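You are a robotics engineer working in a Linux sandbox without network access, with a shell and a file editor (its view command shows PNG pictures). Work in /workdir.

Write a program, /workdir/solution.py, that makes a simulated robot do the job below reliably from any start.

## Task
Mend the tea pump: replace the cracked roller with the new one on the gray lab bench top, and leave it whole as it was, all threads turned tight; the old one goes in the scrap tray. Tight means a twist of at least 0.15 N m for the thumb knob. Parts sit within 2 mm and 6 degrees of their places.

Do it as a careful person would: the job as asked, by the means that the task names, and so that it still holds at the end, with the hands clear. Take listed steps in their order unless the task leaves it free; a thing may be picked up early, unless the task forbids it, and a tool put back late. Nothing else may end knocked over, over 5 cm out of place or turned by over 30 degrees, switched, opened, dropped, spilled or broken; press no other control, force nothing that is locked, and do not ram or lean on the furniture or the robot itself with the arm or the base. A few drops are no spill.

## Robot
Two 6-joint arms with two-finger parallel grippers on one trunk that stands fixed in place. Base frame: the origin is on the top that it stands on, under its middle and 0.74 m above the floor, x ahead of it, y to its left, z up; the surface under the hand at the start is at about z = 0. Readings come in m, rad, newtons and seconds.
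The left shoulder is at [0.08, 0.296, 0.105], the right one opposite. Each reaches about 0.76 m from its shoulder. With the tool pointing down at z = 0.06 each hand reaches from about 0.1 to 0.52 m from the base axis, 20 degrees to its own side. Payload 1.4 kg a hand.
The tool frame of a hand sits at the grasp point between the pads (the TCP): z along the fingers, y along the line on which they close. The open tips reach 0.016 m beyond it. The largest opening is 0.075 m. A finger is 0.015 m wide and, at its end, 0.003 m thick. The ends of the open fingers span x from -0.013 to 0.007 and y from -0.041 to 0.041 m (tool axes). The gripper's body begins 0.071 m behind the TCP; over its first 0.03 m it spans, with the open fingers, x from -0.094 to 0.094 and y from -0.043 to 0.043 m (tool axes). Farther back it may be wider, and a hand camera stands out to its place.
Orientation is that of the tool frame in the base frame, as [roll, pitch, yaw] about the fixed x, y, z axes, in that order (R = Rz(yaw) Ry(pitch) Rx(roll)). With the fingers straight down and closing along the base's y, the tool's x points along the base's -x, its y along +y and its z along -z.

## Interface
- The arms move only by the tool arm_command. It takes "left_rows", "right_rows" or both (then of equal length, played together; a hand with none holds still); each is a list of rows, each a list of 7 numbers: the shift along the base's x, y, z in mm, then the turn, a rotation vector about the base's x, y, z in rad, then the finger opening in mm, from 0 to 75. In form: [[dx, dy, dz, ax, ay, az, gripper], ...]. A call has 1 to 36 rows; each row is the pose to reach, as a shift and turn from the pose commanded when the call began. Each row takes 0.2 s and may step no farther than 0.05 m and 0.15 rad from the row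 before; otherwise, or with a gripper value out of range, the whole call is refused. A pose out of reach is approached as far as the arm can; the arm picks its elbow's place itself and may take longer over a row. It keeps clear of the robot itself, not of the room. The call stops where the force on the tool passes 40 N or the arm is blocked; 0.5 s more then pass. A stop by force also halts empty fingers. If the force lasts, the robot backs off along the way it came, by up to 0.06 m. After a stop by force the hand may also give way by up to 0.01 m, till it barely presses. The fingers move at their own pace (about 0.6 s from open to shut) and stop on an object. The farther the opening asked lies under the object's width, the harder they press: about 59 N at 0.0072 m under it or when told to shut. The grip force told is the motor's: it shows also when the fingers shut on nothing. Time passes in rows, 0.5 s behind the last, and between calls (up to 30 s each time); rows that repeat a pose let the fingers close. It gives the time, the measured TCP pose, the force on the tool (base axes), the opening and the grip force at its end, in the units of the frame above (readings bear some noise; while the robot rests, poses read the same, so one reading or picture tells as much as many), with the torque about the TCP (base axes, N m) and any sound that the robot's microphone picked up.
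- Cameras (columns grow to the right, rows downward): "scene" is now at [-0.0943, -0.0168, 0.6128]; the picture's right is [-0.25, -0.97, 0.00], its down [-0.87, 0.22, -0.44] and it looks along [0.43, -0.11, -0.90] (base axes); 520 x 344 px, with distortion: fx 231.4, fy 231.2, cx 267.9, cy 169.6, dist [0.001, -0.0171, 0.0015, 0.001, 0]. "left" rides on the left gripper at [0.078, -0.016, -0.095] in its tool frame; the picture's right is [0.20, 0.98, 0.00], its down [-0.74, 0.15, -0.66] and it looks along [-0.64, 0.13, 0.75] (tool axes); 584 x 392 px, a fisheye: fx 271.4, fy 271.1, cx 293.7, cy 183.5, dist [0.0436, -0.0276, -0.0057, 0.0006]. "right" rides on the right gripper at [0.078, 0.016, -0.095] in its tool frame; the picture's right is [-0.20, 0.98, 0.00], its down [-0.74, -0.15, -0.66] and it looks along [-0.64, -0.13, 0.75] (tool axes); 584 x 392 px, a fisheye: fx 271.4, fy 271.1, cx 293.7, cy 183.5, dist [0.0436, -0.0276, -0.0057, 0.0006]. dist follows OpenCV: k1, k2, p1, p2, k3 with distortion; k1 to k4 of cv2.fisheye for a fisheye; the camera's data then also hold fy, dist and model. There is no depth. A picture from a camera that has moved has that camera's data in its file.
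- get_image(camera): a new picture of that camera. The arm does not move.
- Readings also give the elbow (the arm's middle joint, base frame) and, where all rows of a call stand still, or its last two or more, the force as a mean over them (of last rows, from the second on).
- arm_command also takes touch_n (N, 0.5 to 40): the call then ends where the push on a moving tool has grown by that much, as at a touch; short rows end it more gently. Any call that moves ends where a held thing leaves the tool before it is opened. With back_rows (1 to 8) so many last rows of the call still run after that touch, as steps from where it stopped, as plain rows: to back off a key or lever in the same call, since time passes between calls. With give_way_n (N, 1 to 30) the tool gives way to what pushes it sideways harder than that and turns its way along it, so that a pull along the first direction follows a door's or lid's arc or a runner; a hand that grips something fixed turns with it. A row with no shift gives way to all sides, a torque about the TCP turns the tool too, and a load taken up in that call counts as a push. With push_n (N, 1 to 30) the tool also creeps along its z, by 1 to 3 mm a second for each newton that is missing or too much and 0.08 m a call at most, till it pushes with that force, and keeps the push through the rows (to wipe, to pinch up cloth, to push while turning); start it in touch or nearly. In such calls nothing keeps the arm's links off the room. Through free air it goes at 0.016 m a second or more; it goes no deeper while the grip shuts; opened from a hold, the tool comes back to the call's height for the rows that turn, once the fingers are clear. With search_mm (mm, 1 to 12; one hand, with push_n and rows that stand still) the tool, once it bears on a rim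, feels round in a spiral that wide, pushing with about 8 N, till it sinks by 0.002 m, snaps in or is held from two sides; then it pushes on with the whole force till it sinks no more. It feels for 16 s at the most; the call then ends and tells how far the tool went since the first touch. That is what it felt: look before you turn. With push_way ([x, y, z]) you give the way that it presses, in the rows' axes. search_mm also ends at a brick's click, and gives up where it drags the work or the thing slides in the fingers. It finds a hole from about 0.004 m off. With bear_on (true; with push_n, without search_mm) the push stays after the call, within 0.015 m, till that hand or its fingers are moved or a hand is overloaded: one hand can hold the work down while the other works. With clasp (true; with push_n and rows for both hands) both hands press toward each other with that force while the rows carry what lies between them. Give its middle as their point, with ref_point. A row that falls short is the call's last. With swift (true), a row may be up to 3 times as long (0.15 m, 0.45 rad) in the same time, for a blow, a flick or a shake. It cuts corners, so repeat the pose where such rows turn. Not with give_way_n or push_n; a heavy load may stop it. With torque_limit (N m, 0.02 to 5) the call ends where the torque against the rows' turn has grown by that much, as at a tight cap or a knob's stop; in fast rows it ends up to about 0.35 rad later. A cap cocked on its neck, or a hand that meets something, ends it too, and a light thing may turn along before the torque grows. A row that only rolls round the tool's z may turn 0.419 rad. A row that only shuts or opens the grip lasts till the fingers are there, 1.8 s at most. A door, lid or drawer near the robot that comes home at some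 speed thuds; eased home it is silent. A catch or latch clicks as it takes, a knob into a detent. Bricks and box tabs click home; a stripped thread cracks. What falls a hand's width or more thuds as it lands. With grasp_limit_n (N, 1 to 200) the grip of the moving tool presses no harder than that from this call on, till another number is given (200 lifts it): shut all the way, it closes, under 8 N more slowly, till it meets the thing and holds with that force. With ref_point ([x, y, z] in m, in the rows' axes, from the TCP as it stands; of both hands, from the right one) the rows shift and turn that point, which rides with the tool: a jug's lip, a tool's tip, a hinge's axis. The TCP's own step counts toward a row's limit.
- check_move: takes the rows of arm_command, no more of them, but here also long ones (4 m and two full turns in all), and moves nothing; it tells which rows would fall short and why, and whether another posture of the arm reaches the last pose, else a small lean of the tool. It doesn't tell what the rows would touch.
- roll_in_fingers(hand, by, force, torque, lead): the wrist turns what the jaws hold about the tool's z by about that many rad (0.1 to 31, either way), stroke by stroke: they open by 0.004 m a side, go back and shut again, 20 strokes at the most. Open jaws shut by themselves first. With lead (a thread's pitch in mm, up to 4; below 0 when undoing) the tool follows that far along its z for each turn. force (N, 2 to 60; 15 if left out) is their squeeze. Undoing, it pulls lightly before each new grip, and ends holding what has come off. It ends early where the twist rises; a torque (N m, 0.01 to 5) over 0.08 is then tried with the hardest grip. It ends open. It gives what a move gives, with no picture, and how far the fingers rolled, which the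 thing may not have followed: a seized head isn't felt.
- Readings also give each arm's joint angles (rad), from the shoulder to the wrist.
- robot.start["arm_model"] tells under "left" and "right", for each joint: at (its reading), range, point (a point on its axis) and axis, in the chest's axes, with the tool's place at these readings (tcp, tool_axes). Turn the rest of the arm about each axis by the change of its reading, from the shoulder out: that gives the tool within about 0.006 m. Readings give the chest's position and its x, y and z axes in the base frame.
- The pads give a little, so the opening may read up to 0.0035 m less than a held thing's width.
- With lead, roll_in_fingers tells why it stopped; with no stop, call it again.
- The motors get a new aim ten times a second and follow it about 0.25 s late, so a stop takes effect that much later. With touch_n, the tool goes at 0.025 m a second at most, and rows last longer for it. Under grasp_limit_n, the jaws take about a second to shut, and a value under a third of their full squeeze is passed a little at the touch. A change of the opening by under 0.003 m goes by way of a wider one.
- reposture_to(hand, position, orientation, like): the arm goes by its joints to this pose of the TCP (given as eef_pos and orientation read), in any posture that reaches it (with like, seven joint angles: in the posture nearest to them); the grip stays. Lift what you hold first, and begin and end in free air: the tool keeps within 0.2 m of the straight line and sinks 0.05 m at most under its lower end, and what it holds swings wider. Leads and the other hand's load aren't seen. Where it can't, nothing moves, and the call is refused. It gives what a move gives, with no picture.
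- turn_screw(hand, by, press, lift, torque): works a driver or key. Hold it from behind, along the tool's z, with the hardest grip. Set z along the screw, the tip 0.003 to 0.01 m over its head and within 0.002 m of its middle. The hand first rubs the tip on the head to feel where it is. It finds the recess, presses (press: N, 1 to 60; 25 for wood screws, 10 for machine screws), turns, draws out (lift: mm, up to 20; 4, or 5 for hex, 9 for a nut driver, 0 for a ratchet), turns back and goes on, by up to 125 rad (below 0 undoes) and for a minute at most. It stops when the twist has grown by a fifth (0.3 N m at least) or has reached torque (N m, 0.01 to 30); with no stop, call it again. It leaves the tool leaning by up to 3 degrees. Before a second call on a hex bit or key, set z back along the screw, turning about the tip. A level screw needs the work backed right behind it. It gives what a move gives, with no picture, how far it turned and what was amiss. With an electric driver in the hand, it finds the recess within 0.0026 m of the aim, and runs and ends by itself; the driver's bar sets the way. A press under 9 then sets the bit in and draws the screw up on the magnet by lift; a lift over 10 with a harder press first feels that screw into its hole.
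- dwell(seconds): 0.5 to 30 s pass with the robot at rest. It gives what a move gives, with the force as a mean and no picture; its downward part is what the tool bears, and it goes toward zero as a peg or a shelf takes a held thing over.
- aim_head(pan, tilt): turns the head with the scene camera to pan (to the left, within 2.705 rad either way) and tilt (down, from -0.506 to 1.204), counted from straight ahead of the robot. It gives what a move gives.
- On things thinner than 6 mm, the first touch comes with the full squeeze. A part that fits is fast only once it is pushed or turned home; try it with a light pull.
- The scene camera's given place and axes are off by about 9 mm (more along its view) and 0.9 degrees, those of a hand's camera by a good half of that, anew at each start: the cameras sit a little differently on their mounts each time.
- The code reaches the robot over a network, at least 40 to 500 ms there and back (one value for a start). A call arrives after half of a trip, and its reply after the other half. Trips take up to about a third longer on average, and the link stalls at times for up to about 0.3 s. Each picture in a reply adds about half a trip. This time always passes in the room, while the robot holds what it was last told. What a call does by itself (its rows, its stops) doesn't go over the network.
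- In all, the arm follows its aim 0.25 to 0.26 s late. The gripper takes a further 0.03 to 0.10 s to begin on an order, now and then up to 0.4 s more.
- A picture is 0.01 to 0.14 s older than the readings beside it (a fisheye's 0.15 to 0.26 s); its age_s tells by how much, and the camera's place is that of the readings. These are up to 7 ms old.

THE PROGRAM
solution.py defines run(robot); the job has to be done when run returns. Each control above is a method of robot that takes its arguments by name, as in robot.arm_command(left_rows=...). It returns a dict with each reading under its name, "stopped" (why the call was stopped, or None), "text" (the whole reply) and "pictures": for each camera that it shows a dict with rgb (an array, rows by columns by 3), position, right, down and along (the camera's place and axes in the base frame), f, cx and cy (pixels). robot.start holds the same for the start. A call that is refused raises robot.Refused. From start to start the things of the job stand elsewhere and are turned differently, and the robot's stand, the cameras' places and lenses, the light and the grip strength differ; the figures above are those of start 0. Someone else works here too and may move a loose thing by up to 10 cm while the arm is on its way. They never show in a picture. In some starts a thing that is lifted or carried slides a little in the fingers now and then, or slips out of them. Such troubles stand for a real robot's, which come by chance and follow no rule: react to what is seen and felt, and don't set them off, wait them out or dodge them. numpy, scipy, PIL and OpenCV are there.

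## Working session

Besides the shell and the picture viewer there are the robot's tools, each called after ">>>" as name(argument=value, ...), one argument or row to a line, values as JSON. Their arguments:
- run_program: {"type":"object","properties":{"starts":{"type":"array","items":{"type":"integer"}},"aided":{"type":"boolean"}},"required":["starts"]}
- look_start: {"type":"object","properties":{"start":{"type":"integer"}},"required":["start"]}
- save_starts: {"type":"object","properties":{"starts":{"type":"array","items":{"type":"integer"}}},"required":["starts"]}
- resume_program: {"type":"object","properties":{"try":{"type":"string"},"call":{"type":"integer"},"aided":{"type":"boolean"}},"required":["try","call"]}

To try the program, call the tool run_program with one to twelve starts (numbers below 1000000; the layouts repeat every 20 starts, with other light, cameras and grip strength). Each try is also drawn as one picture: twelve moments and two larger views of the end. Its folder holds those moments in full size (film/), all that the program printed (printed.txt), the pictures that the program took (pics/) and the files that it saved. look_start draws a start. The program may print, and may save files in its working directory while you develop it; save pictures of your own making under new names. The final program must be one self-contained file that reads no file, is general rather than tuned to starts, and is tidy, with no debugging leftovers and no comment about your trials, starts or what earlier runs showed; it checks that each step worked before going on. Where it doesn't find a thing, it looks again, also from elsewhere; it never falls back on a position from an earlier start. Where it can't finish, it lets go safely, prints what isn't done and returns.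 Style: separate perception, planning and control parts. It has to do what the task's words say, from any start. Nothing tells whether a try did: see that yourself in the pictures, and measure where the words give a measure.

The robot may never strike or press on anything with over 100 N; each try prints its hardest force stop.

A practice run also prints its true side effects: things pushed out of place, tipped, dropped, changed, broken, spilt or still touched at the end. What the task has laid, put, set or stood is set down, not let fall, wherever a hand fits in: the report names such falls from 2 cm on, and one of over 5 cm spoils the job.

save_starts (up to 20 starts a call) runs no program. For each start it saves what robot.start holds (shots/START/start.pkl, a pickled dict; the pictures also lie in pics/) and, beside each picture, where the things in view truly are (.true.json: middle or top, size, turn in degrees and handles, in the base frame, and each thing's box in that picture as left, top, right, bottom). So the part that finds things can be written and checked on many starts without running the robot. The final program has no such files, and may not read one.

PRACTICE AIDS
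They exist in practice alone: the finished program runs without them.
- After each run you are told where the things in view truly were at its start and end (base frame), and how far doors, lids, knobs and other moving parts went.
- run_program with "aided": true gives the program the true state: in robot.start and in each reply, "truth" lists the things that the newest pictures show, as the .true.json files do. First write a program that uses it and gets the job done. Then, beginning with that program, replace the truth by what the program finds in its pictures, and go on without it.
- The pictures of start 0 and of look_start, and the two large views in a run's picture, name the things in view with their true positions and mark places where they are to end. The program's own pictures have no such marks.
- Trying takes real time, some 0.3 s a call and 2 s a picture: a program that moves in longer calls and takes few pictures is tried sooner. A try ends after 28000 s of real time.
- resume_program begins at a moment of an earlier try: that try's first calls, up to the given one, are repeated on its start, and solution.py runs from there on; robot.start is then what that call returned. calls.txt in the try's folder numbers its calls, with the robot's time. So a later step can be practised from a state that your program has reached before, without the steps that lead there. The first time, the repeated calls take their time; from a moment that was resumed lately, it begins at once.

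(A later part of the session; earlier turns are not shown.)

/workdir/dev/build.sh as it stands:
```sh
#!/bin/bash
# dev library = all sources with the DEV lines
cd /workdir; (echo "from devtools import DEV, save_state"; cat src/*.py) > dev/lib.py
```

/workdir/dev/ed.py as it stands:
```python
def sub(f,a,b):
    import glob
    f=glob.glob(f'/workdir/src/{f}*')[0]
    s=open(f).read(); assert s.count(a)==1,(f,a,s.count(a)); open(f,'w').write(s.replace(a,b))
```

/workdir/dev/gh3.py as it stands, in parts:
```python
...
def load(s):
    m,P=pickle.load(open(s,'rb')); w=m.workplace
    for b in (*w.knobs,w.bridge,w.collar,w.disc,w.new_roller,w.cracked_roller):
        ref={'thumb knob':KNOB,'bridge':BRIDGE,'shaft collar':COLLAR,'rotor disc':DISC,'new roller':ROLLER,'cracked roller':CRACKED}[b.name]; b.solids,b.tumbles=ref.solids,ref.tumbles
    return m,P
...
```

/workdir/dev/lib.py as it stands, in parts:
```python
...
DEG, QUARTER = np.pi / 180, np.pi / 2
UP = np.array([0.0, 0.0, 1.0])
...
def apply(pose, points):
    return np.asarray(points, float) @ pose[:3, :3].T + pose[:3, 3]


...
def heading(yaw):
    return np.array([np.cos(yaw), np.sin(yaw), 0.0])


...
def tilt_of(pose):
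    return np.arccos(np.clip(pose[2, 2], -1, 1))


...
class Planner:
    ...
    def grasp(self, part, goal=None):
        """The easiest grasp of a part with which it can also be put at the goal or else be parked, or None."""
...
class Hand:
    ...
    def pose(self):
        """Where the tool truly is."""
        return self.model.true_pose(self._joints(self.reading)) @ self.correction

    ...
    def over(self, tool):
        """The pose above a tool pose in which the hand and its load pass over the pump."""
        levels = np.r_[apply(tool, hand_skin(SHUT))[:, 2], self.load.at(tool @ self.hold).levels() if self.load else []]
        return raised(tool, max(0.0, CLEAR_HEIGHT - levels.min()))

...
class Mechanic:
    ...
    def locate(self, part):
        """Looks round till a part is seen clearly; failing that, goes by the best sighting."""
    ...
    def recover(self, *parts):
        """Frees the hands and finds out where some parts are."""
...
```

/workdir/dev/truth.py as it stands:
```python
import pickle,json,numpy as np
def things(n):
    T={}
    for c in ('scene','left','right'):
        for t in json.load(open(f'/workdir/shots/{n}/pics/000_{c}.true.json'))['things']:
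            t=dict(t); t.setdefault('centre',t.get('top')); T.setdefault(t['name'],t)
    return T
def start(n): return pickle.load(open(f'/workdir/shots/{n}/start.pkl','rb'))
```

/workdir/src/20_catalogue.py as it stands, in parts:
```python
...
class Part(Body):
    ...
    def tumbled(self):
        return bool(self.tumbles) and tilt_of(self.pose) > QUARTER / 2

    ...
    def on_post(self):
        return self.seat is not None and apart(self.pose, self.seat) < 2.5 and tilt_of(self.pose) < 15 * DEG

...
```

```bash
cd /workdir && sed -n 1560,2016p solution.py
```

```text
        offset = twist_between(self.pose(), grasp.tool(part))[:3] * (1, 0, 1)
        self.hold = self.expected_hold = shifted(inverse(grasp.tool(part)) @ part.pose, offset)
        self.load = part

    def let_go(self, part):
        """Takes the push off, opens and draws the fingers up clear of the part."""
        self.move(self.pose())
        self.load = None
        self.set_grip(part.gape)
        self.rise(self.pose(), np.ptp(part.levels()) + 16, 8)


# ======================================================================================
# Control: thumb knobs
# ======================================================================================

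TIGHT_TWIST = 0.26  # N m as read, which includes the wrist's friction
BRISK_TURN = 0.36  # rad a row
LEAD = THREAD_PITCH * STROKE / (2 * np.pi)
THREAD_STROKES = round(THREAD_LENGTH / LEAD)
OFF, ON = 1, -1


class KnobTurner:
    """Turns a knob stroke by stroke. The fingers are round it, turned by an angle from the middle of the stroke."""

    def __init__(self, knob, grasp, angle):
        self.knob, self.grasp, self.hand, self.angle = knob, grasp, grasp.hand, angle

    def _tool(self, angle):
        return self.grasp.turned(angle).tool(self.knob)

    def _swing(self, end, grip, rise=0.0, press=0.0):
        """Poses and grips that turn the hand to an angle."""
        start, self.angle = self.angle, end
        shares = np.linspace(0, 1, int(abs(end - start) / BRISK_TURN) + 2) if end != start else []
        return [(raised(self._tool(start + share * (end - start)), share * rise - press * (share > 0)), grip)
                for share in shares]

    def _check_grip(self):
        if not self.hand.grips(self.knob):
            raise Mishap("the fingers missed the thumb knob")

    def _strokes_undone(self):
        return (self.knob.pose[2, 3] - KNOB_SEAT) / LEAD

    def _spin(self, way, count, press=0.0):
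        """Brisk strokes. Screwing on, the grip slips before the thread is strained."""
        hand, rows = self.hand, []
        for _ in range(count):
            rows += [(self._tool(self.angle), SHUT if rows else hand.grip)]
            rows += self._swing(-way * STROKE / 2, self.knob.gape)
            rows += self._swing(way * STROKE / 2, SHUT, way * LEAD, press)
            self.knob.pose = raised(self.knob.seat, np.clip((self._strokes_undone() + way) * LEAD, 0, THREAD_LENGTH))
        stopped = hand.play(*zip(*rows, rows[-1]), swift=True, grasp_limit_n=FIRM_GRIP if way == OFF else LIGHT_GRIP)
        if stopped:
            raise Mishap(f"the turning was stopped: {stopped}")
        self._check_grip()

    def _follows_pull(self):
        """Whether the gripped knob comes up with a light pull."""
        start = self.hand.pose()
        self.hand.move(raised(start, 10), step=4)
        lift = self.hand.pose()[2, 3] - start[2, 3]
        if lift > 4:
            self.knob.pose = raised(self.knob.pose, lift)
        return lift > 4

    def unscrew(self):
        """Turns the knob till it is free. Gives the grasp in which it is then held."""
        for _ in range(2 * THREAD_STROKES):
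            left = THREAD_LENGTH / LEAD - self._strokes_undone()
            self._spin(OFF, 2 if left > 2 else 1)
            if left < 3 and self._follows_pull():
                return self.grasp.turned(self.angle)
        raise Mishap("the thumb knob does not come off")

    def screw_down(self):
        """Starts the knob on its thread, runs it down and tightens it."""
        self.hand.load, self.knob.pose = None, raised(self.knob.seat, THREAD_LENGTH)
        for _ in range(2):
            self._spin(ON, 2, press=4.0)
        if self._follows_pull():
            self.hand.take_hold(self.knob, self.grasp.turned(self.angle))
            raise Mishap("the thumb knob does not catch on its thread")
        while self._strokes_undone() > 1:
            self._spin(ON, 2)
        self._tighten()

    def _grip_anew(self):
        rows = [(self._tool(self.angle), SHUT), *self._swing(STROKE / 2, self.knob.gape)]
        self.hand.play(*zip(*rows, rows[-1]), swift=True)
        self.hand.settle(self._tool(self.angle), 1.5)
        self.hand.set_grip(SHUT, grasp_limit_n=HARDEST_GRIP)
        self._check_grip()

    def _tighten(self):
        """Turns the knob on bit by bit, till it withstands the wanted twist in the mean of several readings."""
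        twists = [0.0] * 4
        for _ in range(6 * THREAD_STROKES):
            step = np.interp(twists[-1], (0.08, 0.15, 0.45), (19, 9, 2)) * DEG
            if self.angle - step < -STROKE / 2:
                self._grip_anew()
            self.angle -= step
            self.hand.move(self._tool(self.angle + step / 2), self._tool(self.angle))
            twists.append(self.hand.value("wrist_torque")[2])
            if np.mean(twists[-4:]) > TIGHT_TWIST:
                return
        raise Mishap("the thumb knob does not get tight")


# ======================================================================================
# Control: the skills
# ======================================================================================

ATTEMPTS = 5
BENCH_RADIUS = 420.0


class Mechanic:
    """Finds, takes, lays down and fits the parts, and checks each of these."""

    def __init__(self, robot):
        self.link, self.workplace = Link(robot), Workplace()
        self.hands = []
        self.planner = Planner(self.workplace, self.hands)
        self.scene_base = None

    # Getting ready

    def survey(self):
        """Finds the pump, calibrates both hands on it, maps the bench and finds the tray and the new roller."""
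        self.scene_base = self._locate_base()
        self.hands[:] = [Hand(self.link, side, self.planner, self.scene_base) for side in ("left", "right")]
        views = [self.scene_view()]
        for hand in self.hands:
            hand.move(hand.over(hand.pose()), hand.rest_pose(), grip=WIDE_OPEN)
            hand.resting = True
        for hand in self.hands:
            self._calibrate(hand)
            views.append(self.scene_view())
            hand.rest()
        views.append(self.scene_view())
        needed = self.workplace.tray, self.workplace.new_roller
        for part in needed:
            part.pose = next(iter(self.workplace.glimpses(views[-1], part, np.zeros(3), BENCH_RADIUS)), None)
        for view in views:
            self.workplace.map_bench(view)
        for part in needed:
            self.locate(part)

    def _locate_base(self):
        for pan, tilt in ((None, None), (0.0, 1.05), (0.4, 0.95), (-0.4, 0.95)):
            if pan is not None:
                self.link.call("aim_head", pan=pan, tilt=tilt)
            base = find_pump(self.link.view("scene"), Workplace().bodies())
            if base is not None:
                return base
        raise Mishap("the pump is not in sight")

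    def _calibrate(self, hand):
        for yaw in (0.9, -0.9, 0.0):
            if hand.calibrate_camera():
                break
            hand.move(hand.rest_pose() @ upright(0, 0, 0, yaw))
        else:
            raise Mishap(f"the {hand.side} camera does not show the fingers")
        sightings = 0
        for twist, height in ((0.0, 195), (-0.9, 175), (0.9, 165), (0.4, 190), (-0.4, 190)):
            self.overlook(hand, PUMP.pose, twist, height)
            sightings += hand.anchored
            if sightings == 3:
                return
        raise Mishap(f"the {hand.side} camera does not show the pump")

    def use(self, hand):
        """Gets the other hand out of this one's way."""
        for other in self.hands:
            if other is not hand:
                other.rest()
        return hand

    def handiest(self, place):
        """The hand to look at a place with: the one that carries something, or else the nearer."""
        return self.use(min(self.hands, key=lambda hand: (
            hand.load is None, apart(place, make_pose(hand.model.foot())) + 60 * hand.resting)))

    # Finding

    def scene_view(self):
        return self.link.view("scene").moved(self.scene_base)

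    def overlook(self, hand, place, twist, height=170.0):
        hand.travel(self.planner.vantage(hand, place, twist, height), SHUT if hand.load else WIDE_OPEN)
        return hand.look()

    def _lookouts(self, part):
        """Where to look for a part, and from which side: its last place, the head's glimpses, all round the pump."""
        if part.pose is not None:
            yield from itertools.product([part.pose], (0.0, 0.9, -0.9))
        self.use(None)
        yield from itertools.product(self.workplace.glimpses(self.scene_view(), part, np.zeros(3), BENCH_RADIUS), [0.0])
        yield from itertools.product([make_pose(150 * heading(yaw)) for yaw in YAWS[3::6]], (0.6, -0.6))

    def locate(self, part):
        """Looks round till a part is seen clearly; failing that, goes by the best sighting."""
        best = None
        for place, twist in self._lookouts(part):
            with contextlib.suppress(OutOfReach):
                view = self.overlook(self.handiest(place), place, twist)
                best = likeliest((best, self.workplace.search(view, part, place[:3, 3], 180)))
            if convincing(best, part):
                break
        if best is None:
            raise Mishap(f"the {part.name} is not in sight")
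        part.seen_at(best.pose)

    def spot(self, hand, part, may_be_hidden=False):
        """Takes a fresh look at a part from where a hand is. Tells how far the part has moved."""
        view, last = hand.look(), part.pose
        pose = last if part.on_post() else self.workplace.follow(view, part)
        if pose is not None:
            part.seen_at(pose)
        elif not may_be_hidden:
            raise Mishap(f"the {part.name} is not where it was")
        return difference(last, part.pose)

    def inspect_rollers(self):
        """Tells the cracked roller from the others by its brown stain."""
        rollers = self.workplace.rollers
        for twist in (0.0, 0.8, -0.8):
            view = self.overlook(self.handiest(PUMP.pose), PUMP.pose, twist, 160)
            shares = [brownness(view, roller, self.workplace.bodies(roller)) for roller in rollers]
            brown = [roller for roller, share in zip(rollers, shares) if share > 0.5]
            if len(brown) == 1:
                return self.workplace.mark_cracked(brown[0])
        raise Mishap("no roller looks cracked")

    # Taking and laying down

    def reach_round(self, part, goal):
        """Brings open fingers round a part, and plans anew whenever it has moved. Gives the grasp."""
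        for _ in range(ATTEMPTS):
            grasp = self.planner.grasp(part, goal)
            if grasp is None:
                raise Mishap(f"no hand gets at the {part.name}")
            self.planner.failures.append(grasp.tool(part))
            if self.approach(part, grasp):
                return grasp
        raise Mishap(f"the {part.name} keeps moving")

    def approach(self, part, grasp):
        """Lowers open fingers round a part, with looks on the way. Tells whether the part has stayed put."""
        hand = self.use(grasp.hand)
        above = part.levels().max() - apply(part.pose, part.pinch * UP)[2] + 10
        high = max(above, BRIDGE_SEAT + 8 - part.pose[2, 3]) if part.on_post() else 60
        hand.travel(raised(grasp.tool(part), high), part.gape)
        if self.spot(hand, part) > 8:
            return False
        hand.move(raised(grasp.tool(part), above), step=12)
        if self.spot(hand, part) > 8:
            return False
        hand.settle(raised(grasp.tool(part), above), 2.0)
        hand.nudge(grasp.tool(part), 4)
        if not part.on_post() and self.spot(hand, part, may_be_hidden=True) > 4:
            return False
        hand.settle(grasp.tool(part), 0.9)
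        return True

    def take(self, part, goal=None):
        """Takes a part off the pump or the bench. Gives the grasp."""
        grasp = self.reach_round(part, goal)
        hand, part.adrift, part.fast = grasp.hand, True, False
        if part.threaded and part.on_post():
            grasp = KnobTurner(part, grasp, 0.0).unscrew()
        hand.take_hold(part, grasp)
        hand.rise(part.pose @ inverse(hand.hold), lift_needed(part), 5)
        hand.look()
        self.planner.failures.clear()
        return grasp

    def fetch(self, part, goal):
        """Takes a part so that it can go to a goal, first laying it down anew while it lies awkwardly."""
        for _ in range(ATTEMPTS):
            if (part.on_post() or not part.adrift) and self.planner.grasp(part, goal):
                return self.take(part, goal)
            self.park(self.take(part).hand)
        raise Mishap(f"the {part.name} cannot be taken the right way round")

    def bring(self, hand, options, height):
        """Carries the part in a hand to some height over the easiest of some poses. Gives that pose."""
        pose = self.planner.release(hand, options)
        if pose is None:
            raise Mishap(f"the {hand.load.name} cannot be put there as it is held")
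        hand.travel(raised(pose, height) @ inverse(hand.hold))
        return pose

    def set_down(self, hand, pose):
        """Lowers the part in a hand till the surface bears it, lets go and sees how it stands."""
        part = hand.load
        hand.move(raised(pose, 8) @ inverse(hand.hold), step=10)
        hand.look()
        hand.nudge(raised(pose, -3) @ inverse(hand.hold), 2.5)
        for depth in (1.0, 4.0):
            if part.pose[2, 3] < pose[2, 3] - depth:
                hand.move(raised(hand.aimed_pose(), -3))
        if part.pose[2, 3] > pose[2, 3] + 6:
            self.workplace.block_under(part)
            raise Mishap(f"something is in the way under the {part.name}")
        hand.let_go(part)
        floor = part.at(pose).levels().min()
        part.pose = part.put_on((*part.middle()[:2], floor), squared(part.pose))
        self.spot(hand, part)
        part.adrift = floor > 1 or tilt_of(part.pose) > 10 * DEG

    def park(self, hand):
        pose = self.bring(hand, self.planner.parking(hand), 50)
        hand.look()
        self.set_down(hand, pose)

    def remove(self, part):
        """Takes a part off the pump and sees to it that it stands on the bench."""
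        for _ in range(ATTEMPTS):
            if part.on_post() or part.adrift:
                self.park(self.take(part).hand)

    def scrap(self, part, tray):
        if self.workplace.in_tray(part):
            return
        hand = self.fetch(part, raised(tray.pose, TRAY_FLOOR)).hand
        for _ in range(ATTEMPTS):
            pose = self.bring(hand, fitting_poses(part, upright(*tray.pose[:2, 3], TRAY_FLOOR)), 50)
            if self.spot(hand, tray) < 8:
                break
        self.set_down(hand, pose)
        self.spot(hand, tray)
        if not self.workplace.in_tray(part):
            raise Mishap(f"the {part.name} is not in the {tray.name}")

    # Fitting

    def fit(self, part):
        if part.fast and part.seated():
            return
        grasp = self.fetch(part, part.seat)
        hand, options = grasp.hand, fitting_poses(part, part.seat)
        if part.threaded:
            grasp = self.planner.stroke(part, grasp)
            options = [(0.0, swung(part.seat, yaw_of(grasp.turned(STROKE / 2).tool(part.at(part.seat)) @ hand.hold)))]
        seat = self.bring(hand, options, max(part.tips[0], SHAFT_TIP) + 10 - part.seat[2, 3])
        hand.look()
        for tip in part.tips:
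            self.thread_over(hand, raised(seat, tip - seat[2, 3]))
        if not part.threaded:
            self.press_home(hand, seat)
        elif tilt_of(grasp.tool(part) @ hand.hold) < 4 * DEG:
            KnobTurner(part, grasp, STROKE / 2).screw_down()
        else:
            raise Mishap(f"the {part.name} has tilted in the fingers")
        part.fast = True
        hand.let_go(part)
        self.check_seated(hand, part, seat)

    def thread_over(self, hand, on_tip):
        """Gets the part in a hand over a tip: by sight, and by feeling round where it stops on it."""
        part = hand.load
        for _ in range(ATTEMPTS):
            hand.move(raised(on_tip, 3) @ inverse(hand.hold), step=4)
            hand.look()
            hand.settle(raised(on_tip, 2.5) @ inverse(hand.hold), 0.5)
            hand.nudge(raised(on_tip, -7) @ inverse(hand.hold), 1.5)
            if part.pose[2, 3] < on_tip[2, 3] - 2.5:
                return
            hand.look(pressing=True)
            pressed = raised(on_tip, -7) @ inverse(hand.hold)
            spiral = [shifted(pressed, (1 + angle / 4.5) * heading(angle)) for angle in np.arange(32) * 30 * DEG]
            hand.move(*spiral, pressed, step=5)
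            if part.pose[2, 3] < on_tip[2, 3] - 2.5:
                return
            hand.move(raised(on_tip, 9) @ inverse(hand.hold), step=4)
        raise Mishap(f"the {part.name} does not go on")

    def press_home(self, hand, seat):
        """Pushes harder and harder, till the part in a hand is down or is heard to snap in."""
        part = hand.load
        for depth in (7.0, 12.0, 17.0):
            hand.move(raised(seat, -depth) @ inverse(hand.hold), step=2.5)
            home = "snap" in self.link.readings["text"] if part.snaps else part.pose[2, 3] < seat[2, 3] + 0.5
            if home:
                return

    def check_seated(self, hand, part, seat):
        part.pose = seat
        fit = refine(hand.look(), part, self.workplace.bodies(part), ON_POST)
        if fit.support < 0.6 or not part.at(fit.pose).seated():
            raise Mishap(f"the {part.name} is not seen to sit in its place")
        part.adrift = False

    # Recovering

    def persist(self, skill, *parts):
        """Does a skill with some parts; after a mishap, recovers and tries again. Tells whether it worked."""
        for attempt in range(ATTEMPTS):
            try:
                if attempt:
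                    self.recover(*parts)
                skill(*parts)
                return True
            except (Mishap, np.linalg.LinAlgError, cv2.error) as mishap:
                print(f"Setback: {mishap}.")
        return False

    def recover(self, *parts):
        """Frees the hands and finds out where some parts are."""
        for hand in self.hands:
            if not hand.resting:
                hand.back_off()
            if hand.load:
                hand.look()
                self.park(hand)
        for part in parts:
            if part.adrift or not part.on_post():
                self.locate(part)

    def stand_down(self):
        """Takes both hands to rest. A part that could not be parked is lowered onto what is under it."""
        for hand in self.hands:
            part = hand.load
            if part:
                floor = floor_under(part.middle(), self.workplace.bodies(part))
                hand.move(raised(hand.pose(), floor - part.levels().min() - 2), step=4)
                hand.let_go(part)
        self.use(None)


# ======================================================================================
# The job
# ======================================================================================

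def run(robot):
    mechanic = Mechanic(robot)
    things = mechanic.workplace
    stack = [*things.knobs, things.bridge, things.collar, things.disc]
    steps = [("finding the pump, the scrap tray and the new roller", mechanic.survey),
             *[(f"taking off the {part.name}", mechanic.remove, part) for part in stack],
             ("finding the cracked roller", mechanic.inspect_rollers),
             ("scrapping the cracked roller", mechanic.scrap, things.cracked_roller, things.tray),
             *[(f"fitting the {part.name}", mechanic.fit, part) for part in (things.new_roller, *reversed(stack))]]
    undone, stuck = [], False
    for name, skill, *parts in steps:
        if stuck or not mechanic.persist(skill, *parts):
            undone.append(name)
            pin_is_free = skill == mechanic.scrap and not things.cracked_roller.on_post()
            stuck = stuck or not (mechanic.persist(mechanic.recover) and pin_is_free)
    if not mechanic.persist(mechanic.stand_down):
        undone.append("getting the hands clear")
    print(f"Not done: {'; '.join(undone)}." if undone else "The pump is mended.")
```

```bash
cd /workdir && ls runs/034_start213 | head; awk '$0 ~ /./' runs/034_start213/calls.txt | sed -n 250,300p | cut -c1-150; ls runs/034_start213/pics | grep png | sed -n 95,175p | tr '\n' ' '
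```

```text
calls.txt
film
film.png
pics
printed.txt
solution.py
250 597.1 s get_image
251 598.9 s arm_command
252 599.0 s get_image
253 600.6 s arm_command
254 602.0 s arm_command
255 604.6 s arm_command
256 607.4 s arm_command
257 608.8 s arm_command
258 610.0 s arm_command
259 612.2 s arm_command
260 612.2 s get_image
261 616.4 s arm_command
262 616.5 s get_image
263 618.9 s arm_command
264 618.9 s get_image
265 621.2 s arm_command
266 621.2 s get_image
267 622.7 s arm_command
268 625.5 s arm_command
269 625.6 s get_image
270 632.1 s arm_command
271 632.2 s get_image
272 634.0 s arm_command
273 634.1 s get_image
274 635.7 s arm_command
275 637.0 s arm_command
276 638.4 s arm_command
277 639.8 s arm_command
278 642.4 s arm_command
279 643.8 s arm_command
280 643.9 s get_image
281 645.4 s arm_command
282 647.9 s arm_command
283 650.1 s arm_command
284 651.5 s arm_command
285 652.8 s arm_command
286 655.0 s arm_command
287 655.1 s get_image
288 661.9 s arm_command
289 662.0 s get_image
290 664.2 s arm_command
291 664.2 s get_image
292 666.6 s arm_command
293 666.7 s get_image
294 668.3 s arm_command
295 669.7 s arm_command
296 671.1 s arm_command
297 674.1 s arm_command
298 674.2 s get_image
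299 681.1 s arm_command
300 681.1 s get_image
334_left.png 337_left.png 342_left.png 344_left.png 346_left.png 377_left.png 379_left.png 383_left.png 385_left.png 387_left.png 390_scene.png 392_left.png 394_left.png 397_right.png 399_right.png 404_left.png 409_left.png 411_left.png 413_left.png 415_scene.png 417_left.png 419_left.png 422_right.png 424_right.png 429_left.png 434_left.png 436_left.png 438_left.png 440_scene.png 442_left.png 444_left.png 447_right.png 449_right.png 458_left.png 460_left.png 464_left.png 466_left.png 468_left.png 470_scene.png 472_left.png 474_left.png 477_right.png 479_right.png 486_left.png 
```

```bash
cd /workdir && ls runs/034_start213/pics | grep png | sed -n 20,96p | tr '\n' ' '; cat dev/driver_full.py | head -80; ls dev
```

```text
042_left.png 068_left.png 072_left.png 074_left.png 081_left.png 084_left.png 086_left.png 110_left.png 113_left.png 115_left.png 120_left.png 123_left.png 125_left.png 129_left.png 135_left.png 137_left.png 140_left.png 143_left.png 145_left.png 147_left.png 151_left.png 153_left.png 155_left.png 161_left.png 164_left.png 166_left.png 172_left.png 177_left.png 180_left.png 185_left.png 187_left.png 189_left.png 195_left.png 197_left.png 199_left.png 204_left.png 206_left.png 209_left.png 211_left.png 216_left.png 218_left.png 220_left.png 226_left.png 227_left.png 231_left.png 233_left.png 235_left.png 238_left.png 241_left.png 243_left.png 249_left.png 251_left.png 253_left.png 255_left.png 259_left.png 261_left.png 263_left.png 268_left.png 277_left.png 281_left.png 283_left.png 285_left.png 289_left.png 291_left.png 293_left.png 302_left.png 304_left.png 306_left.png 308_left.png 311_left.png 313_left.png 316_left.png 323_left.png 330_left.png 332_left.png 334_left.png 337_left.png import sys; sys.path.insert(0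,'/workdir/dev')
import lib
def run(robot):
    lib.run(lib.DEV.wrap(robot))
__pycache__
ba.py
ba0.py
ba2.py
build.sh
devtools.py
driver_drop.py
driver_full.py
driver_res.py
e1.py
e2.py
e3.py
e4.py
e5.py
ed.py
ex.py
f1.py
f2.py
fake.py
fake2.py
final.sh
fp.py
gh.py
gh2.py
gh3.py
gh4.py
gh5.py
gh6.py
gh7.py
gh8.py
held.py
k1.py
k2.py
k3.py
kin.py
lg.py
lib.py
m1.pkl
m1.py
m2.pkl
m2.py
mc.py
mc2.py
mc3.py
mont.py
moved.py
oor.py
p1.py
p2.py
p3.py
p4.py
p5.py
p6.py
rl.py
rp.py
rs.py
sc.py
slides.py
sm.py
t1.py
t2.py
t3.py
t4.py
truth.py
vis0.py
```

```bash
cd /workdir && python - <<'E'
import cv2,numpy as np
d='runs/034_start213/pics/'
names=['302_left','304_left','306_left','308_left','311_left','313_left','316_left','323_left','330_left','377_left','379_left','383_left','385_left','390_scene','404_left','409_left']
ims=[]
for n in names:
    im=cv2.resize(cv2.imread(d+n+'.png'),(438,294),interpolation=cv2.INTER_AREA)
    cv2.putText(im,n,(3,14),0,0.5,(0,255,255),1); ims.append(im)
cv2.imwrite('/tmp/m.png',np.vstack([np.hstack(ims[i:i+4]) for i in range(0,16,4)]))
E
cat dev/rp.py | head -60; cat dev/devtools.py | head -90
```

```text
"""Replays saved pictures of an unlogged run with a state from a logged one."""
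from lib import *
import pickle,sys,json,time
def picture(run,name):
    d=json.load(open(f'../runs/{run}/pics/{name}.json')); d['rgb']=cv2.imread(f'../runs/{run}/pics/{name}.png')[...,::-1]; return d
def look(m,run,name):
    side=name.split('_')[1]; d=picture(run,name); h=m.hands[side=='right']
    tool=View(d).pose@inverse(h.given_mount); j=np.zeros(7); j[JOINTS]=h.model.solve(h.model.base@tool)
    class R:
        Refused=KeyError
        def get_image(s,camera): return {'pictures':{side:d},f'{side}_joint angles':j,f'{side}_gripper_width':0.075}
    m.link.robot=R(); v=h.look(); h.aim=h.reading; h.resting=False; return h,v
if __name__=='__main__':
    m,P=pickle.load(open('../runs/032_start209/st/0089_remove.pkl','rb')); w=m.workplace; p=w.bridge; p.adrift=True
    h,v=look(m,'031_start209','145_left')
    for c in [(-100,38,50),(-100,90,50),(-120,0,50)]:
        DEV.quiet=True; g=w.glimpses(v,p,(*c[:2],0),180); print([x[:3,3] for x in g],DEV.scores)
        q=w.search(v,p,np.array(c),180); print(q.pose[:3,3],q.evidence)
import numpy as np, cv2, os, pickle, sys
from scipy.spatial.transform import Rotation
np.set_printoptions(suppress=True,linewidth=170,precision=2)
class Dev:
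    def __init__(s): s.calls=0; s.pics=0; s.on=False; s.log=[]; s.n=0; s.quiet=False; s.t=0
    def tw(s,a,b):
        d=np.linalg.inv(a)@b; return np.r_[d[:3,3],np.degrees(Rotation.from_matrix(d[:3,:3]).as_rotvec())].round(2)
    def say(s,*a):
        if not s.quiet: print(f'[{s.calls}]',*[round(float(x),2) if isinstance(x,(float,np.floating)) else x for x in a],file=open('log.txt','a') if s.on else None)
    def fit(s,view,body,res):
        if not hasattr(view,'fits'): view.fits=[]; view.call=s.calls
        view.fits.append((res.debug[0].pixels,res.debug[1]))
        if s.on:
            os.makedirs('ov',exist_ok=True); cv2.imwrite(f'ov/{view.call:04d}.jpg',s.draw(view)[...,::-1],[1,92])
    def draw(s,view,crop=None,z=2):
        crop=crop or (0,0,view.rgb.shape[1],view.rgb.shape[0])
        im=cv2.resize(view.rgb[crop[1]:crop[3],crop[0]:crop[2]].astype(np.uint8),None,fx=z,fy=z,interpolation=cv2.INTER_CUBIC)
        for px,ws in getattr(view,'fits',[]):
            for u,w in zip(px,ws):
                p=((u+0.5-crop[:2])*z-0.5); cv2.circle(im,(int(round(p[0])),int(round(p[1]))),1,(0,255,0) if w>0.15 else (255,0,255),-1)
        return im
    def true(s,body):
        if not hasattr(s,'truth') or not hasattr(s,'P'): return ''
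        n={'new roller':'roller','bridge':'bearing bridge'}.get(body.name,body.name)
        c=[((np.array(t['centre'])*1000-s.P).round(0),t['yaw'],t['tilt']) for t in s.truth if t['name']==n and 'centre' in t]
        if not c: return 'unseen'
        c=min(c,key=lambda e:np.linalg.norm(e[0]-body.pose[:3,3])); return f'TRUE {c[0]} {c[1]} {c[2]}'
    def steps(s,m,steps): return steps
    def cpu(s):
        import time; t=time.process_time(); d=t-s.t; s.t=t; return f'cpu {d:.1f}'
    def keep(s,name,obj):
        if s.on: os.makedirs('st',exist_ok=True); pickle.dump(obj,open(f'st/{s.calls:04d}_{name}.pkl','wb'))
    def wrap(s,robot):
        s.on=True; s.calls=0; s.log=[]
        for t in robot.start.get('truth') or []:
            if t['name']=='bearing bridge' and not hasattr(s,'P'): s.P=np.array(t['centre'])*[1000,1000,0]
        class W:
            start=robot.start; Refused=robot.Refused
            def __getattr__(self,n):
                if n.startswith('__'): raise AttributeError(n)
                def f(**k):
                    r=getattr(robot,n)(**k); s.calls+=1
                    os.makedirs('raw',exist_ok=True)
                    if r.get('pictures'): pickle.dump(r,open(f'raw/{s.calls:04d}.pkl','wb'))
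                    else:
                        with open('raw/moves.pkl','ab') as o: pickle.dump((s.calls,n,k,r),o)
                    if r.get('truth'): s.truth=r['truth']
                    extra=[l for l in r['text'].split('\n') if not l.startswith(('time_s','left_','right_','chest','head pan','taken','left joints','right joints'))]
                    if extra: s.say('   TEXT',n,' | '.join(extra))
                    return r
                return f
        return W()
DEV=Dev()
def tile(ims,out,cols=2):
    while len(ims)%cols: ims=ims+[ims[0]*0]
    cv2.imwrite(out,np.vstack([np.hstack(ims[i:i+cols]) for i in range(0,len(ims),cols)])[...,::-1])
def save_state(m,name):
    r=m.link.robot; m.link.robot=None; rd=m.link.readings; m.link.readings={k:v for k,v in rd.items() if k!='pictures'}
    DEV.keep(name,(m,getattr(DEV,'P',None))); m.link.robot=r; m.link.readings=rd
def load_state(path,robot):
    m,P=pickle.load(open(path,'rb')); m.link.robot=robot
    if P is not None: DEV.P=P
    return m
```

View /tmp/m.png

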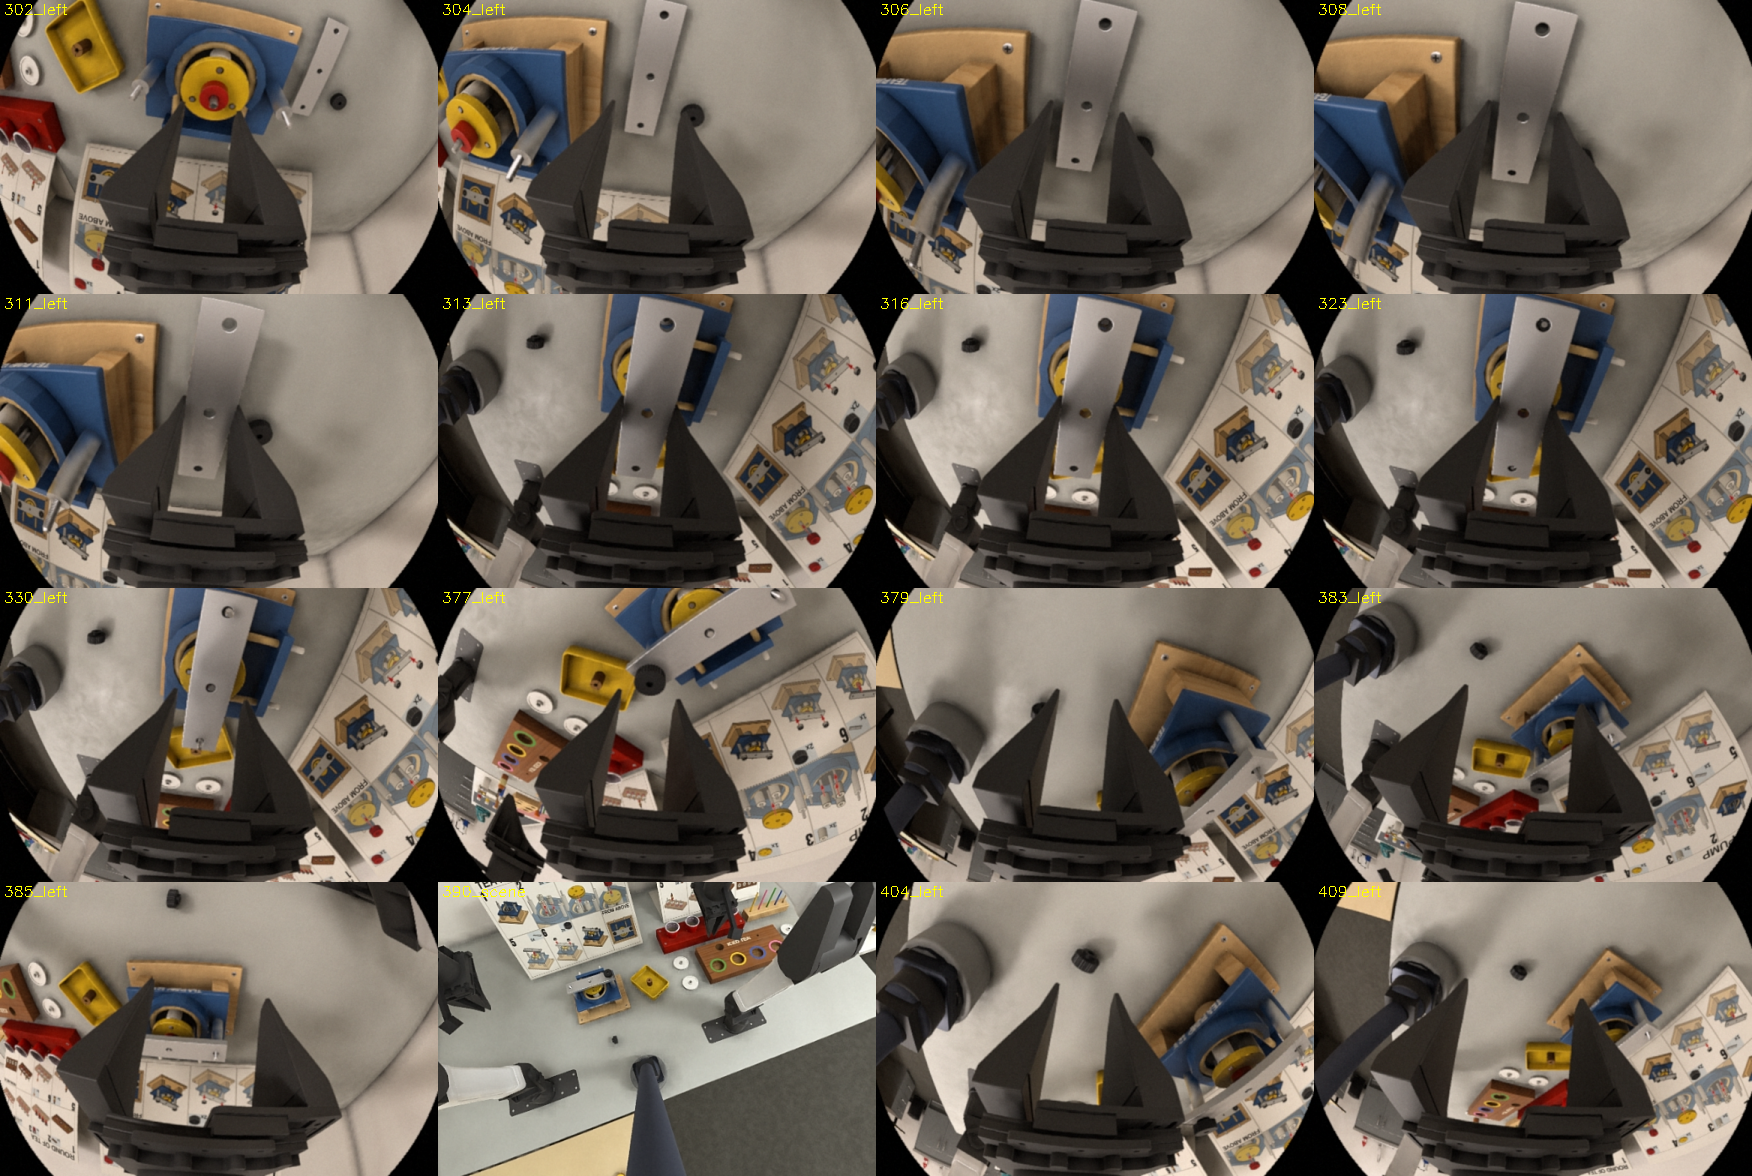

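```bash
cd /workdir && python - <<'E'
import cv2,numpy as np
d='runs/034_start213/pics/'
import os
print([f for f in sorted(os.listdir(d)) if 'scene.png' in f])
names=['081_left','125_left','129_left','135_left','137_left','140_left','143_left','145_left','147_left','151_left','153_left','155_left','161_left','164_left','177_left','180_left']
ims=[]
for n in names:
    im=cv2.resize(cv2.imread(d+n+'.png'),(438,294),interpolation=cv2.INTER_AREA)
    cv2.putText(im,n,(3,14),0,0.5,(0,255,255),1); ims.append(im)
cv2.imwrite('/tmp/m.png',np.vstack([np.hstack(ims[i:i+4]) for i in range(0,16,4)]))
E
```

```text
['000_scene.png', '001_scene.png', '002_scene.png', '015_scene.png', '026_scene.png', '029_scene.png', '390_scene.png', '415_scene.png', '440_scene.png', '470_scene.png']
```

View /tmp/m.png

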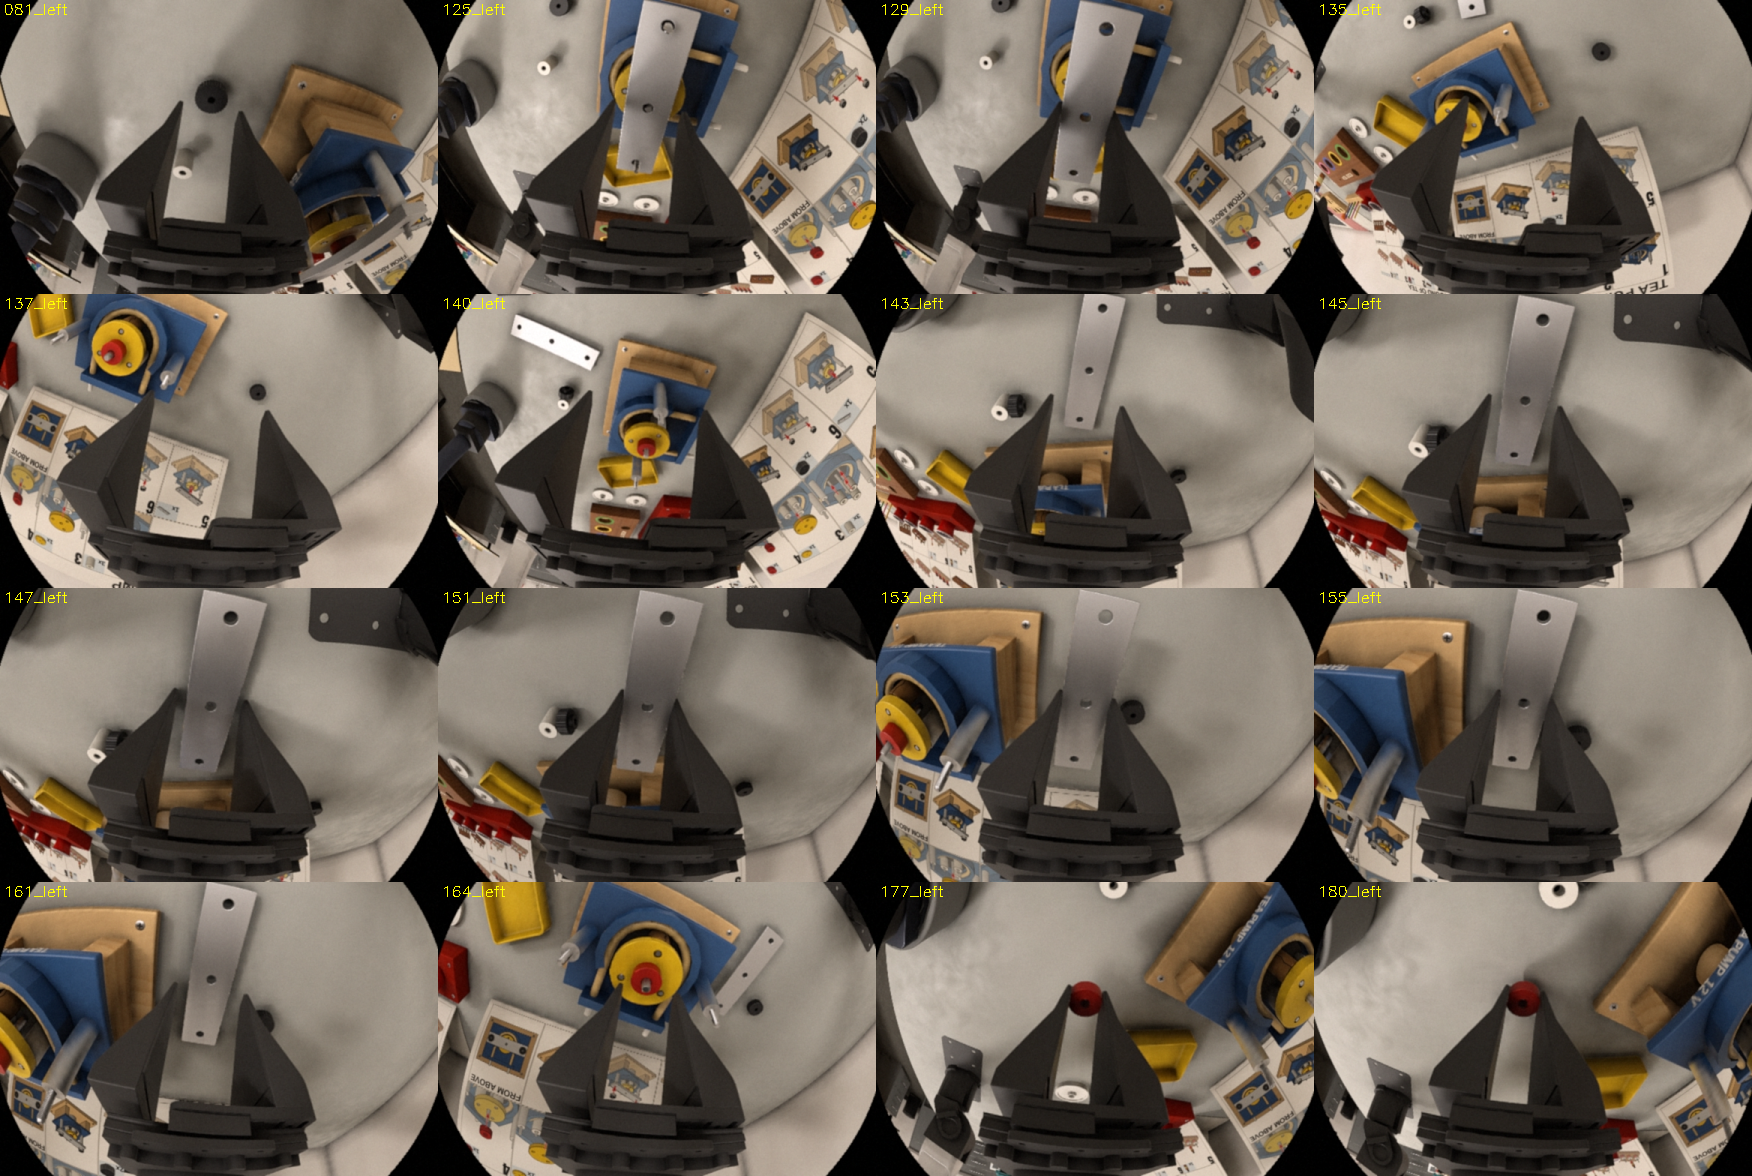

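```bash
cd /workdir && cat dev/driver_drop.py; cat dev/driver_res.py; grep -n "def persist" -A48 src/70_job.py; cat dev/p2.py | head -40
```

```text
import sys; sys.path.insert(0,'/workdir/dev')
import lib, numpy as np
from lib import DEV, Hand
SEED=2; RATE=0.013
def run(robot):
    rng=np.random.default_rng(SEED+int(abs(robot.start['left_eef_pos'][0]*1e4+robot.start['right_eef_pos'][1]*1e6))); send=Hand._send; dropped={}
    def _send(s,steps,**o):
        p=s.load
        if p and dropped.get(id(p),0)<1 and len(steps)>4 and not (p.on_post() and p.pose[2,3]<p.tips[0]):
            k=int(rng.geometric(RATE))
            if k<min(len(steps)-2,30) and steps[k-1][0][2,3]>55:
                rows=[s._row(*x) for x in steps]
                dropped[id(p)]=1; r=s.link.call('arm_command',**{s.side+'_rows':rows[:k]+[rows[k-1][:6]+[s.opening()+4.5]]*3+[rows[k-1][:6]+[0.]]*2})
                s.aim=s.reading=lib.told_pose(r,s.side); DEV.say('DROP',p.name,(s.pose()@s.hold)[:3,3]); steps=[(s.aim,0.)]
        return send(s,steps,**o)
    Hand._send=_send
    lib.run(DEV.wrap(robot))
import sys; sys.path.insert(0,'/workdir/dev')
import lib, devtools, glob, pickle, os, numpy as np
from lib import DEV
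RUNS='/workdir/runs/025*'; COUNT=1
def run(robot):
    def miss(f):
        r=pickle.load(open(f,'rb'))[0].link.readings
        return sum(np.abs(np.subtract(r[k],robot.start[k])).sum() for k in ('left_eef_pos','right_eef_pos'))+1e-3*abs(r['time_s']-robot.start['time_s'])
    f=min(glob.glob(RUNS+'/st/*mishap.pkl'),key=miss); print(f[14:],round(miss(f),4))
    first=sum('mishap' not in g and g<f for g in glob.glob(os.path.dirname(f)+'/*'))
    r=DEV.wrap(robot); m=devtools.load_state(f,r); m.planner.failures=[]
    M=lib.Mechanic; lib.Mechanic=lambda robot:(setattr(lib,'Mechanic',M),m)[1]
    def steps(m,s): m.persist(m.recover,*s[first][2:]); return s[first:first+COUNT]
    DEV.steps=steps
    lib.run(r)
399:    def persist(self, skill, *parts):
400-        """Does a skill with some parts; after a mishap, recovers and tries again. Tells whether it worked."""
401-        for attempt in range(ATTEMPTS):
402-            try:
403-                if attempt:
404-                    self.recover(*parts)
405-                skill(*parts)
406-                return True
407-            except (Mishap, np.linalg.LinAlgError, cv2.error) as mishap:
408-                print(f"Setback: {mishap}.")
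409-                DEV.say('MISHAP', mishap); save_state(self, 'mishap')  #DEV
410-        return False
411-
412-    def recover(self, *parts):
413-        """Frees the hands and finds out where some parts are."""
414-        for hand in self.hands:
415-            if not hand.resting:
416-                hand.back_off()
417-            if hand.load:
418-                hand.look()
419-                self.park(hand)
420-        for part in parts:
421-            if part.adrift or not part.on_post():
422-                self.locate(part)
423-
424-    def stand_down(self):
425-        """Takes both hands to rest. A part that could not be parked is lowered onto what is under it."""
426-        for hand in self.hands:
427-            part = hand.load
428-            if part:
429-                floor = floor_under(part.middle(), self.workplace.bodies(part))
430-                hand.move(raised(hand.pose(), floor - part.levels().min() - 2), step=4)
431-                hand.let_go(part)
432-        self.use(None)
433-
434-
435-# ======================================================================================
436-# The job
437-# ======================================================================================
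438-
439-def run(robot):
440-    mechanic = Mechanic(robot)
441-    things = mechanic.workplace
442-    stack = [*things.knobs, things.bridge, things.collar, things.disc]
443-    steps = [("finding the pump, the scrap tray and the new roller", mechanic.survey),
444-             *[(f"taking off the {part.name}", mechanic.remove, part) for part in stack],
445-             ("finding the cracked roller", mechanic.inspect_rollers),
446-             ("scrapping the cracked roller", mechanic.scrap, things.cracked_roller, things.tray),
447-             *[(f"fitting the {part.name}", mechanic.fit, part) for part in (things.new_roller, *reversed(stack))]]
from lib import *
import lib,sys,pickle
m,P=pickle.load(open(sys.argv[1],'rb')); w=m.workplace; p=eval("w."+sys.argv[2])
for h in m.hands:
    print(h.side,h.model.trunk()[:3,3],h.model.foot(), P)
    R=[]
    for lean in (-38,-30,-24,-12,0,16,24,32,42):
      for y in (YAWS[6::12] if p.name=="bridge" else YAWS):
        tool=Grasp(h,y,lean*DEG,(float(sys.argv[4]) if len(sys.argv)>4 else 0,0)).tool(p); model=h.model
        skin=model.skin(tool,p.gape); pts=apply(tool,skin); bt=(TIP_REACH-skin[:,2]).clip(0,90)
        obs=[*w.bodies(p),MAST.at(model.trunk()),PEDESTAL.at(upright(*model.foot()[:2],0))]+[RESTING_ARM.at(o.rest_pose()) for o in m.hands if o is not h]
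        g=np.array([b.clearance(pts)-0.1*bt for b in obs]); i,j=np.unravel_index(g.argmin(),g.shape)
        R.append((min(g.min(),1000*(model.leeway(tool)+0.005)),lean,round(y/DEG),round(g.min(),1),obs[i].name or obs[i].solids[0].colour,skin[j].round(),round(pts[bt>30,2].min(),1),round(model.leeway(tool),2)))
    for r in sorted(R,key=lambda r:-r[0])[:int(sys.argv[3])]: print('  ',*r[1:])
```

```bash
cd /workdir/dev && python - <<'E'
from ed import sub
sub('70','''                    self.recover(*parts)
                skill''','''                    self.recover(*parts, knocked=attempt > 1)
                skill''')
sub('70','''    def recover(self, *parts):
        """Frees the hands and finds out where some parts are."""''','''    def recover(self, *parts, knocked=False):
        """Frees the hands and finds out where some parts are, allowing if need be that they were knocked over."""''')
sub('70','''            if part.adrift or not part.on_post():
                self.locate(part)''','''            if part.adrift or not part.on_post():
                part.adrift = part.adrift or (knocked and bool(part.tumbles))
                self.locate(part)''')
sub('50','''# from the usual place: along the part's own y, and up''','''# from the usual place: along the fingers' width, and up''')
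sub('50','''        point = apply(part.pose, (0, along, part.height / 2 if by_the_ends else part.pinch)) + up * UP
''','''        level = part.height / 2 if by_the_ends else part.pinch
        point = apply(part.pose, along * heading(self.yaw) + level * UP) + up * UP
''')
sub('50','''            offsets = [(0, 3)] + [(along, 0) for along in (-25, 25, -50, 50) if isinstance(part.solids[0], Box)]
''','''            slides = (-25, 25, -50, 50) if isinstance(part.solids[0], Box) else (-3.5, 3.5)
            offsets = [(0, 3)] + [(along, 0) for along in slides if not part.tumbled()]
''')
E
bash build.sh; ls ../runs/033_start159/st | tail -8; cat fake.py | head -30
```

```text
0505_fit.pkl
0553_fit.pkl
0572_mishap.pkl
0576_mishap.pkl
0580_mishap.pkl
0584_mishap.pkl
0588_mishap.pkl
0590_fit.pkl
"""Offline dry run of the planner on the saved starts."""
from lib import *
from truth import *
import time,sys
class R:
    Refused=Exception
for n in map(int,sys.argv[1:]):
    r=R(); r.start=start(n); m=Mechanic(r); w=m.workplace; DEV.quiet=True
    v=View(r.start['pictures']['scene']); b=find_pump(v,w.bodies()); v=v.moved(b)
    m.hands[:]=[Hand(m.link,s,w,b) for s in('left','right')]
    for body in (w.tray,w.new_roller): body.pose=m._glimpses(v,body)[0]
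    w.map_bench(v); t=time.time(); out=[]
    def go(p,goal):
        g=m.planner.grasp(p,goal)
        if g is None: out.append(p.name+' NONE'); return
        h=g.hand
        for o in m.hands: o.resting=o is not h
        h.load=p; h.hold=inverse(g.tool(p))@p.pose
        q=m.planner.parking(h) if goal is None else m.planner.release(h,[(0,x) for x in fitting_poses(p,goal)])
        out.append(f"{p.name.split()[-1][:3]}:{h.side[0]}{round(wrap(g.yaw+yaw_of(p.pose))/DEG)}/{round(g.lean/DEG)}"+(' NOREL' if q is None else f"({q[0,3]:.0f},{q[1,3]:.0f})" if goal is None else ''))
        if q is not None: p.pose=q
        h.load=None
    for p in [*w.knobs,w.bridge,w.collar,w.disc]: go(p,None)
    go(w.rollers[0],upright(*w.tray.pose[:2,3],4)); w.new_roller.seat=w.rollers[0].seat
    for p in [w.new_roller,w.disc,w.collar,w.bridge,*w.knobs]: go(p,p.seat)
    print(n,round(time.time()-t),' '.join(out),flush=True)
```

```bash
cd /workdir/dev && cat > p7.py <<'E'
from lib import *
import pickle,sys,time
m,P=pickle.load(open('../runs/033_start159/st/0576_mishap.pkl','rb')); w=m.workplace
for h in m.hands: h.may_go=lambda g: True
for p in w.knobs:
    if p.adrift:
        t=time.time(); m.planner.failures.clear(); g=m.planner.grasp(p); print(p.pose[:3,3],tilt_of(p.pose)/DEG, None if g is None else (g.hand.side,g.yaw/DEG,g.lean/DEG,g.offset), time.time()-t)
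E
python p7.py
```

```text
[0] plan thumb knob ('right', 210, 0, (3.5, 0)) 14.5
[-34.53  47.34  60.04] 0.007240467065079318 ('right', np.float64(210.0), np.float64(0.0), (3.5, 0)) 4.938854932785034
```

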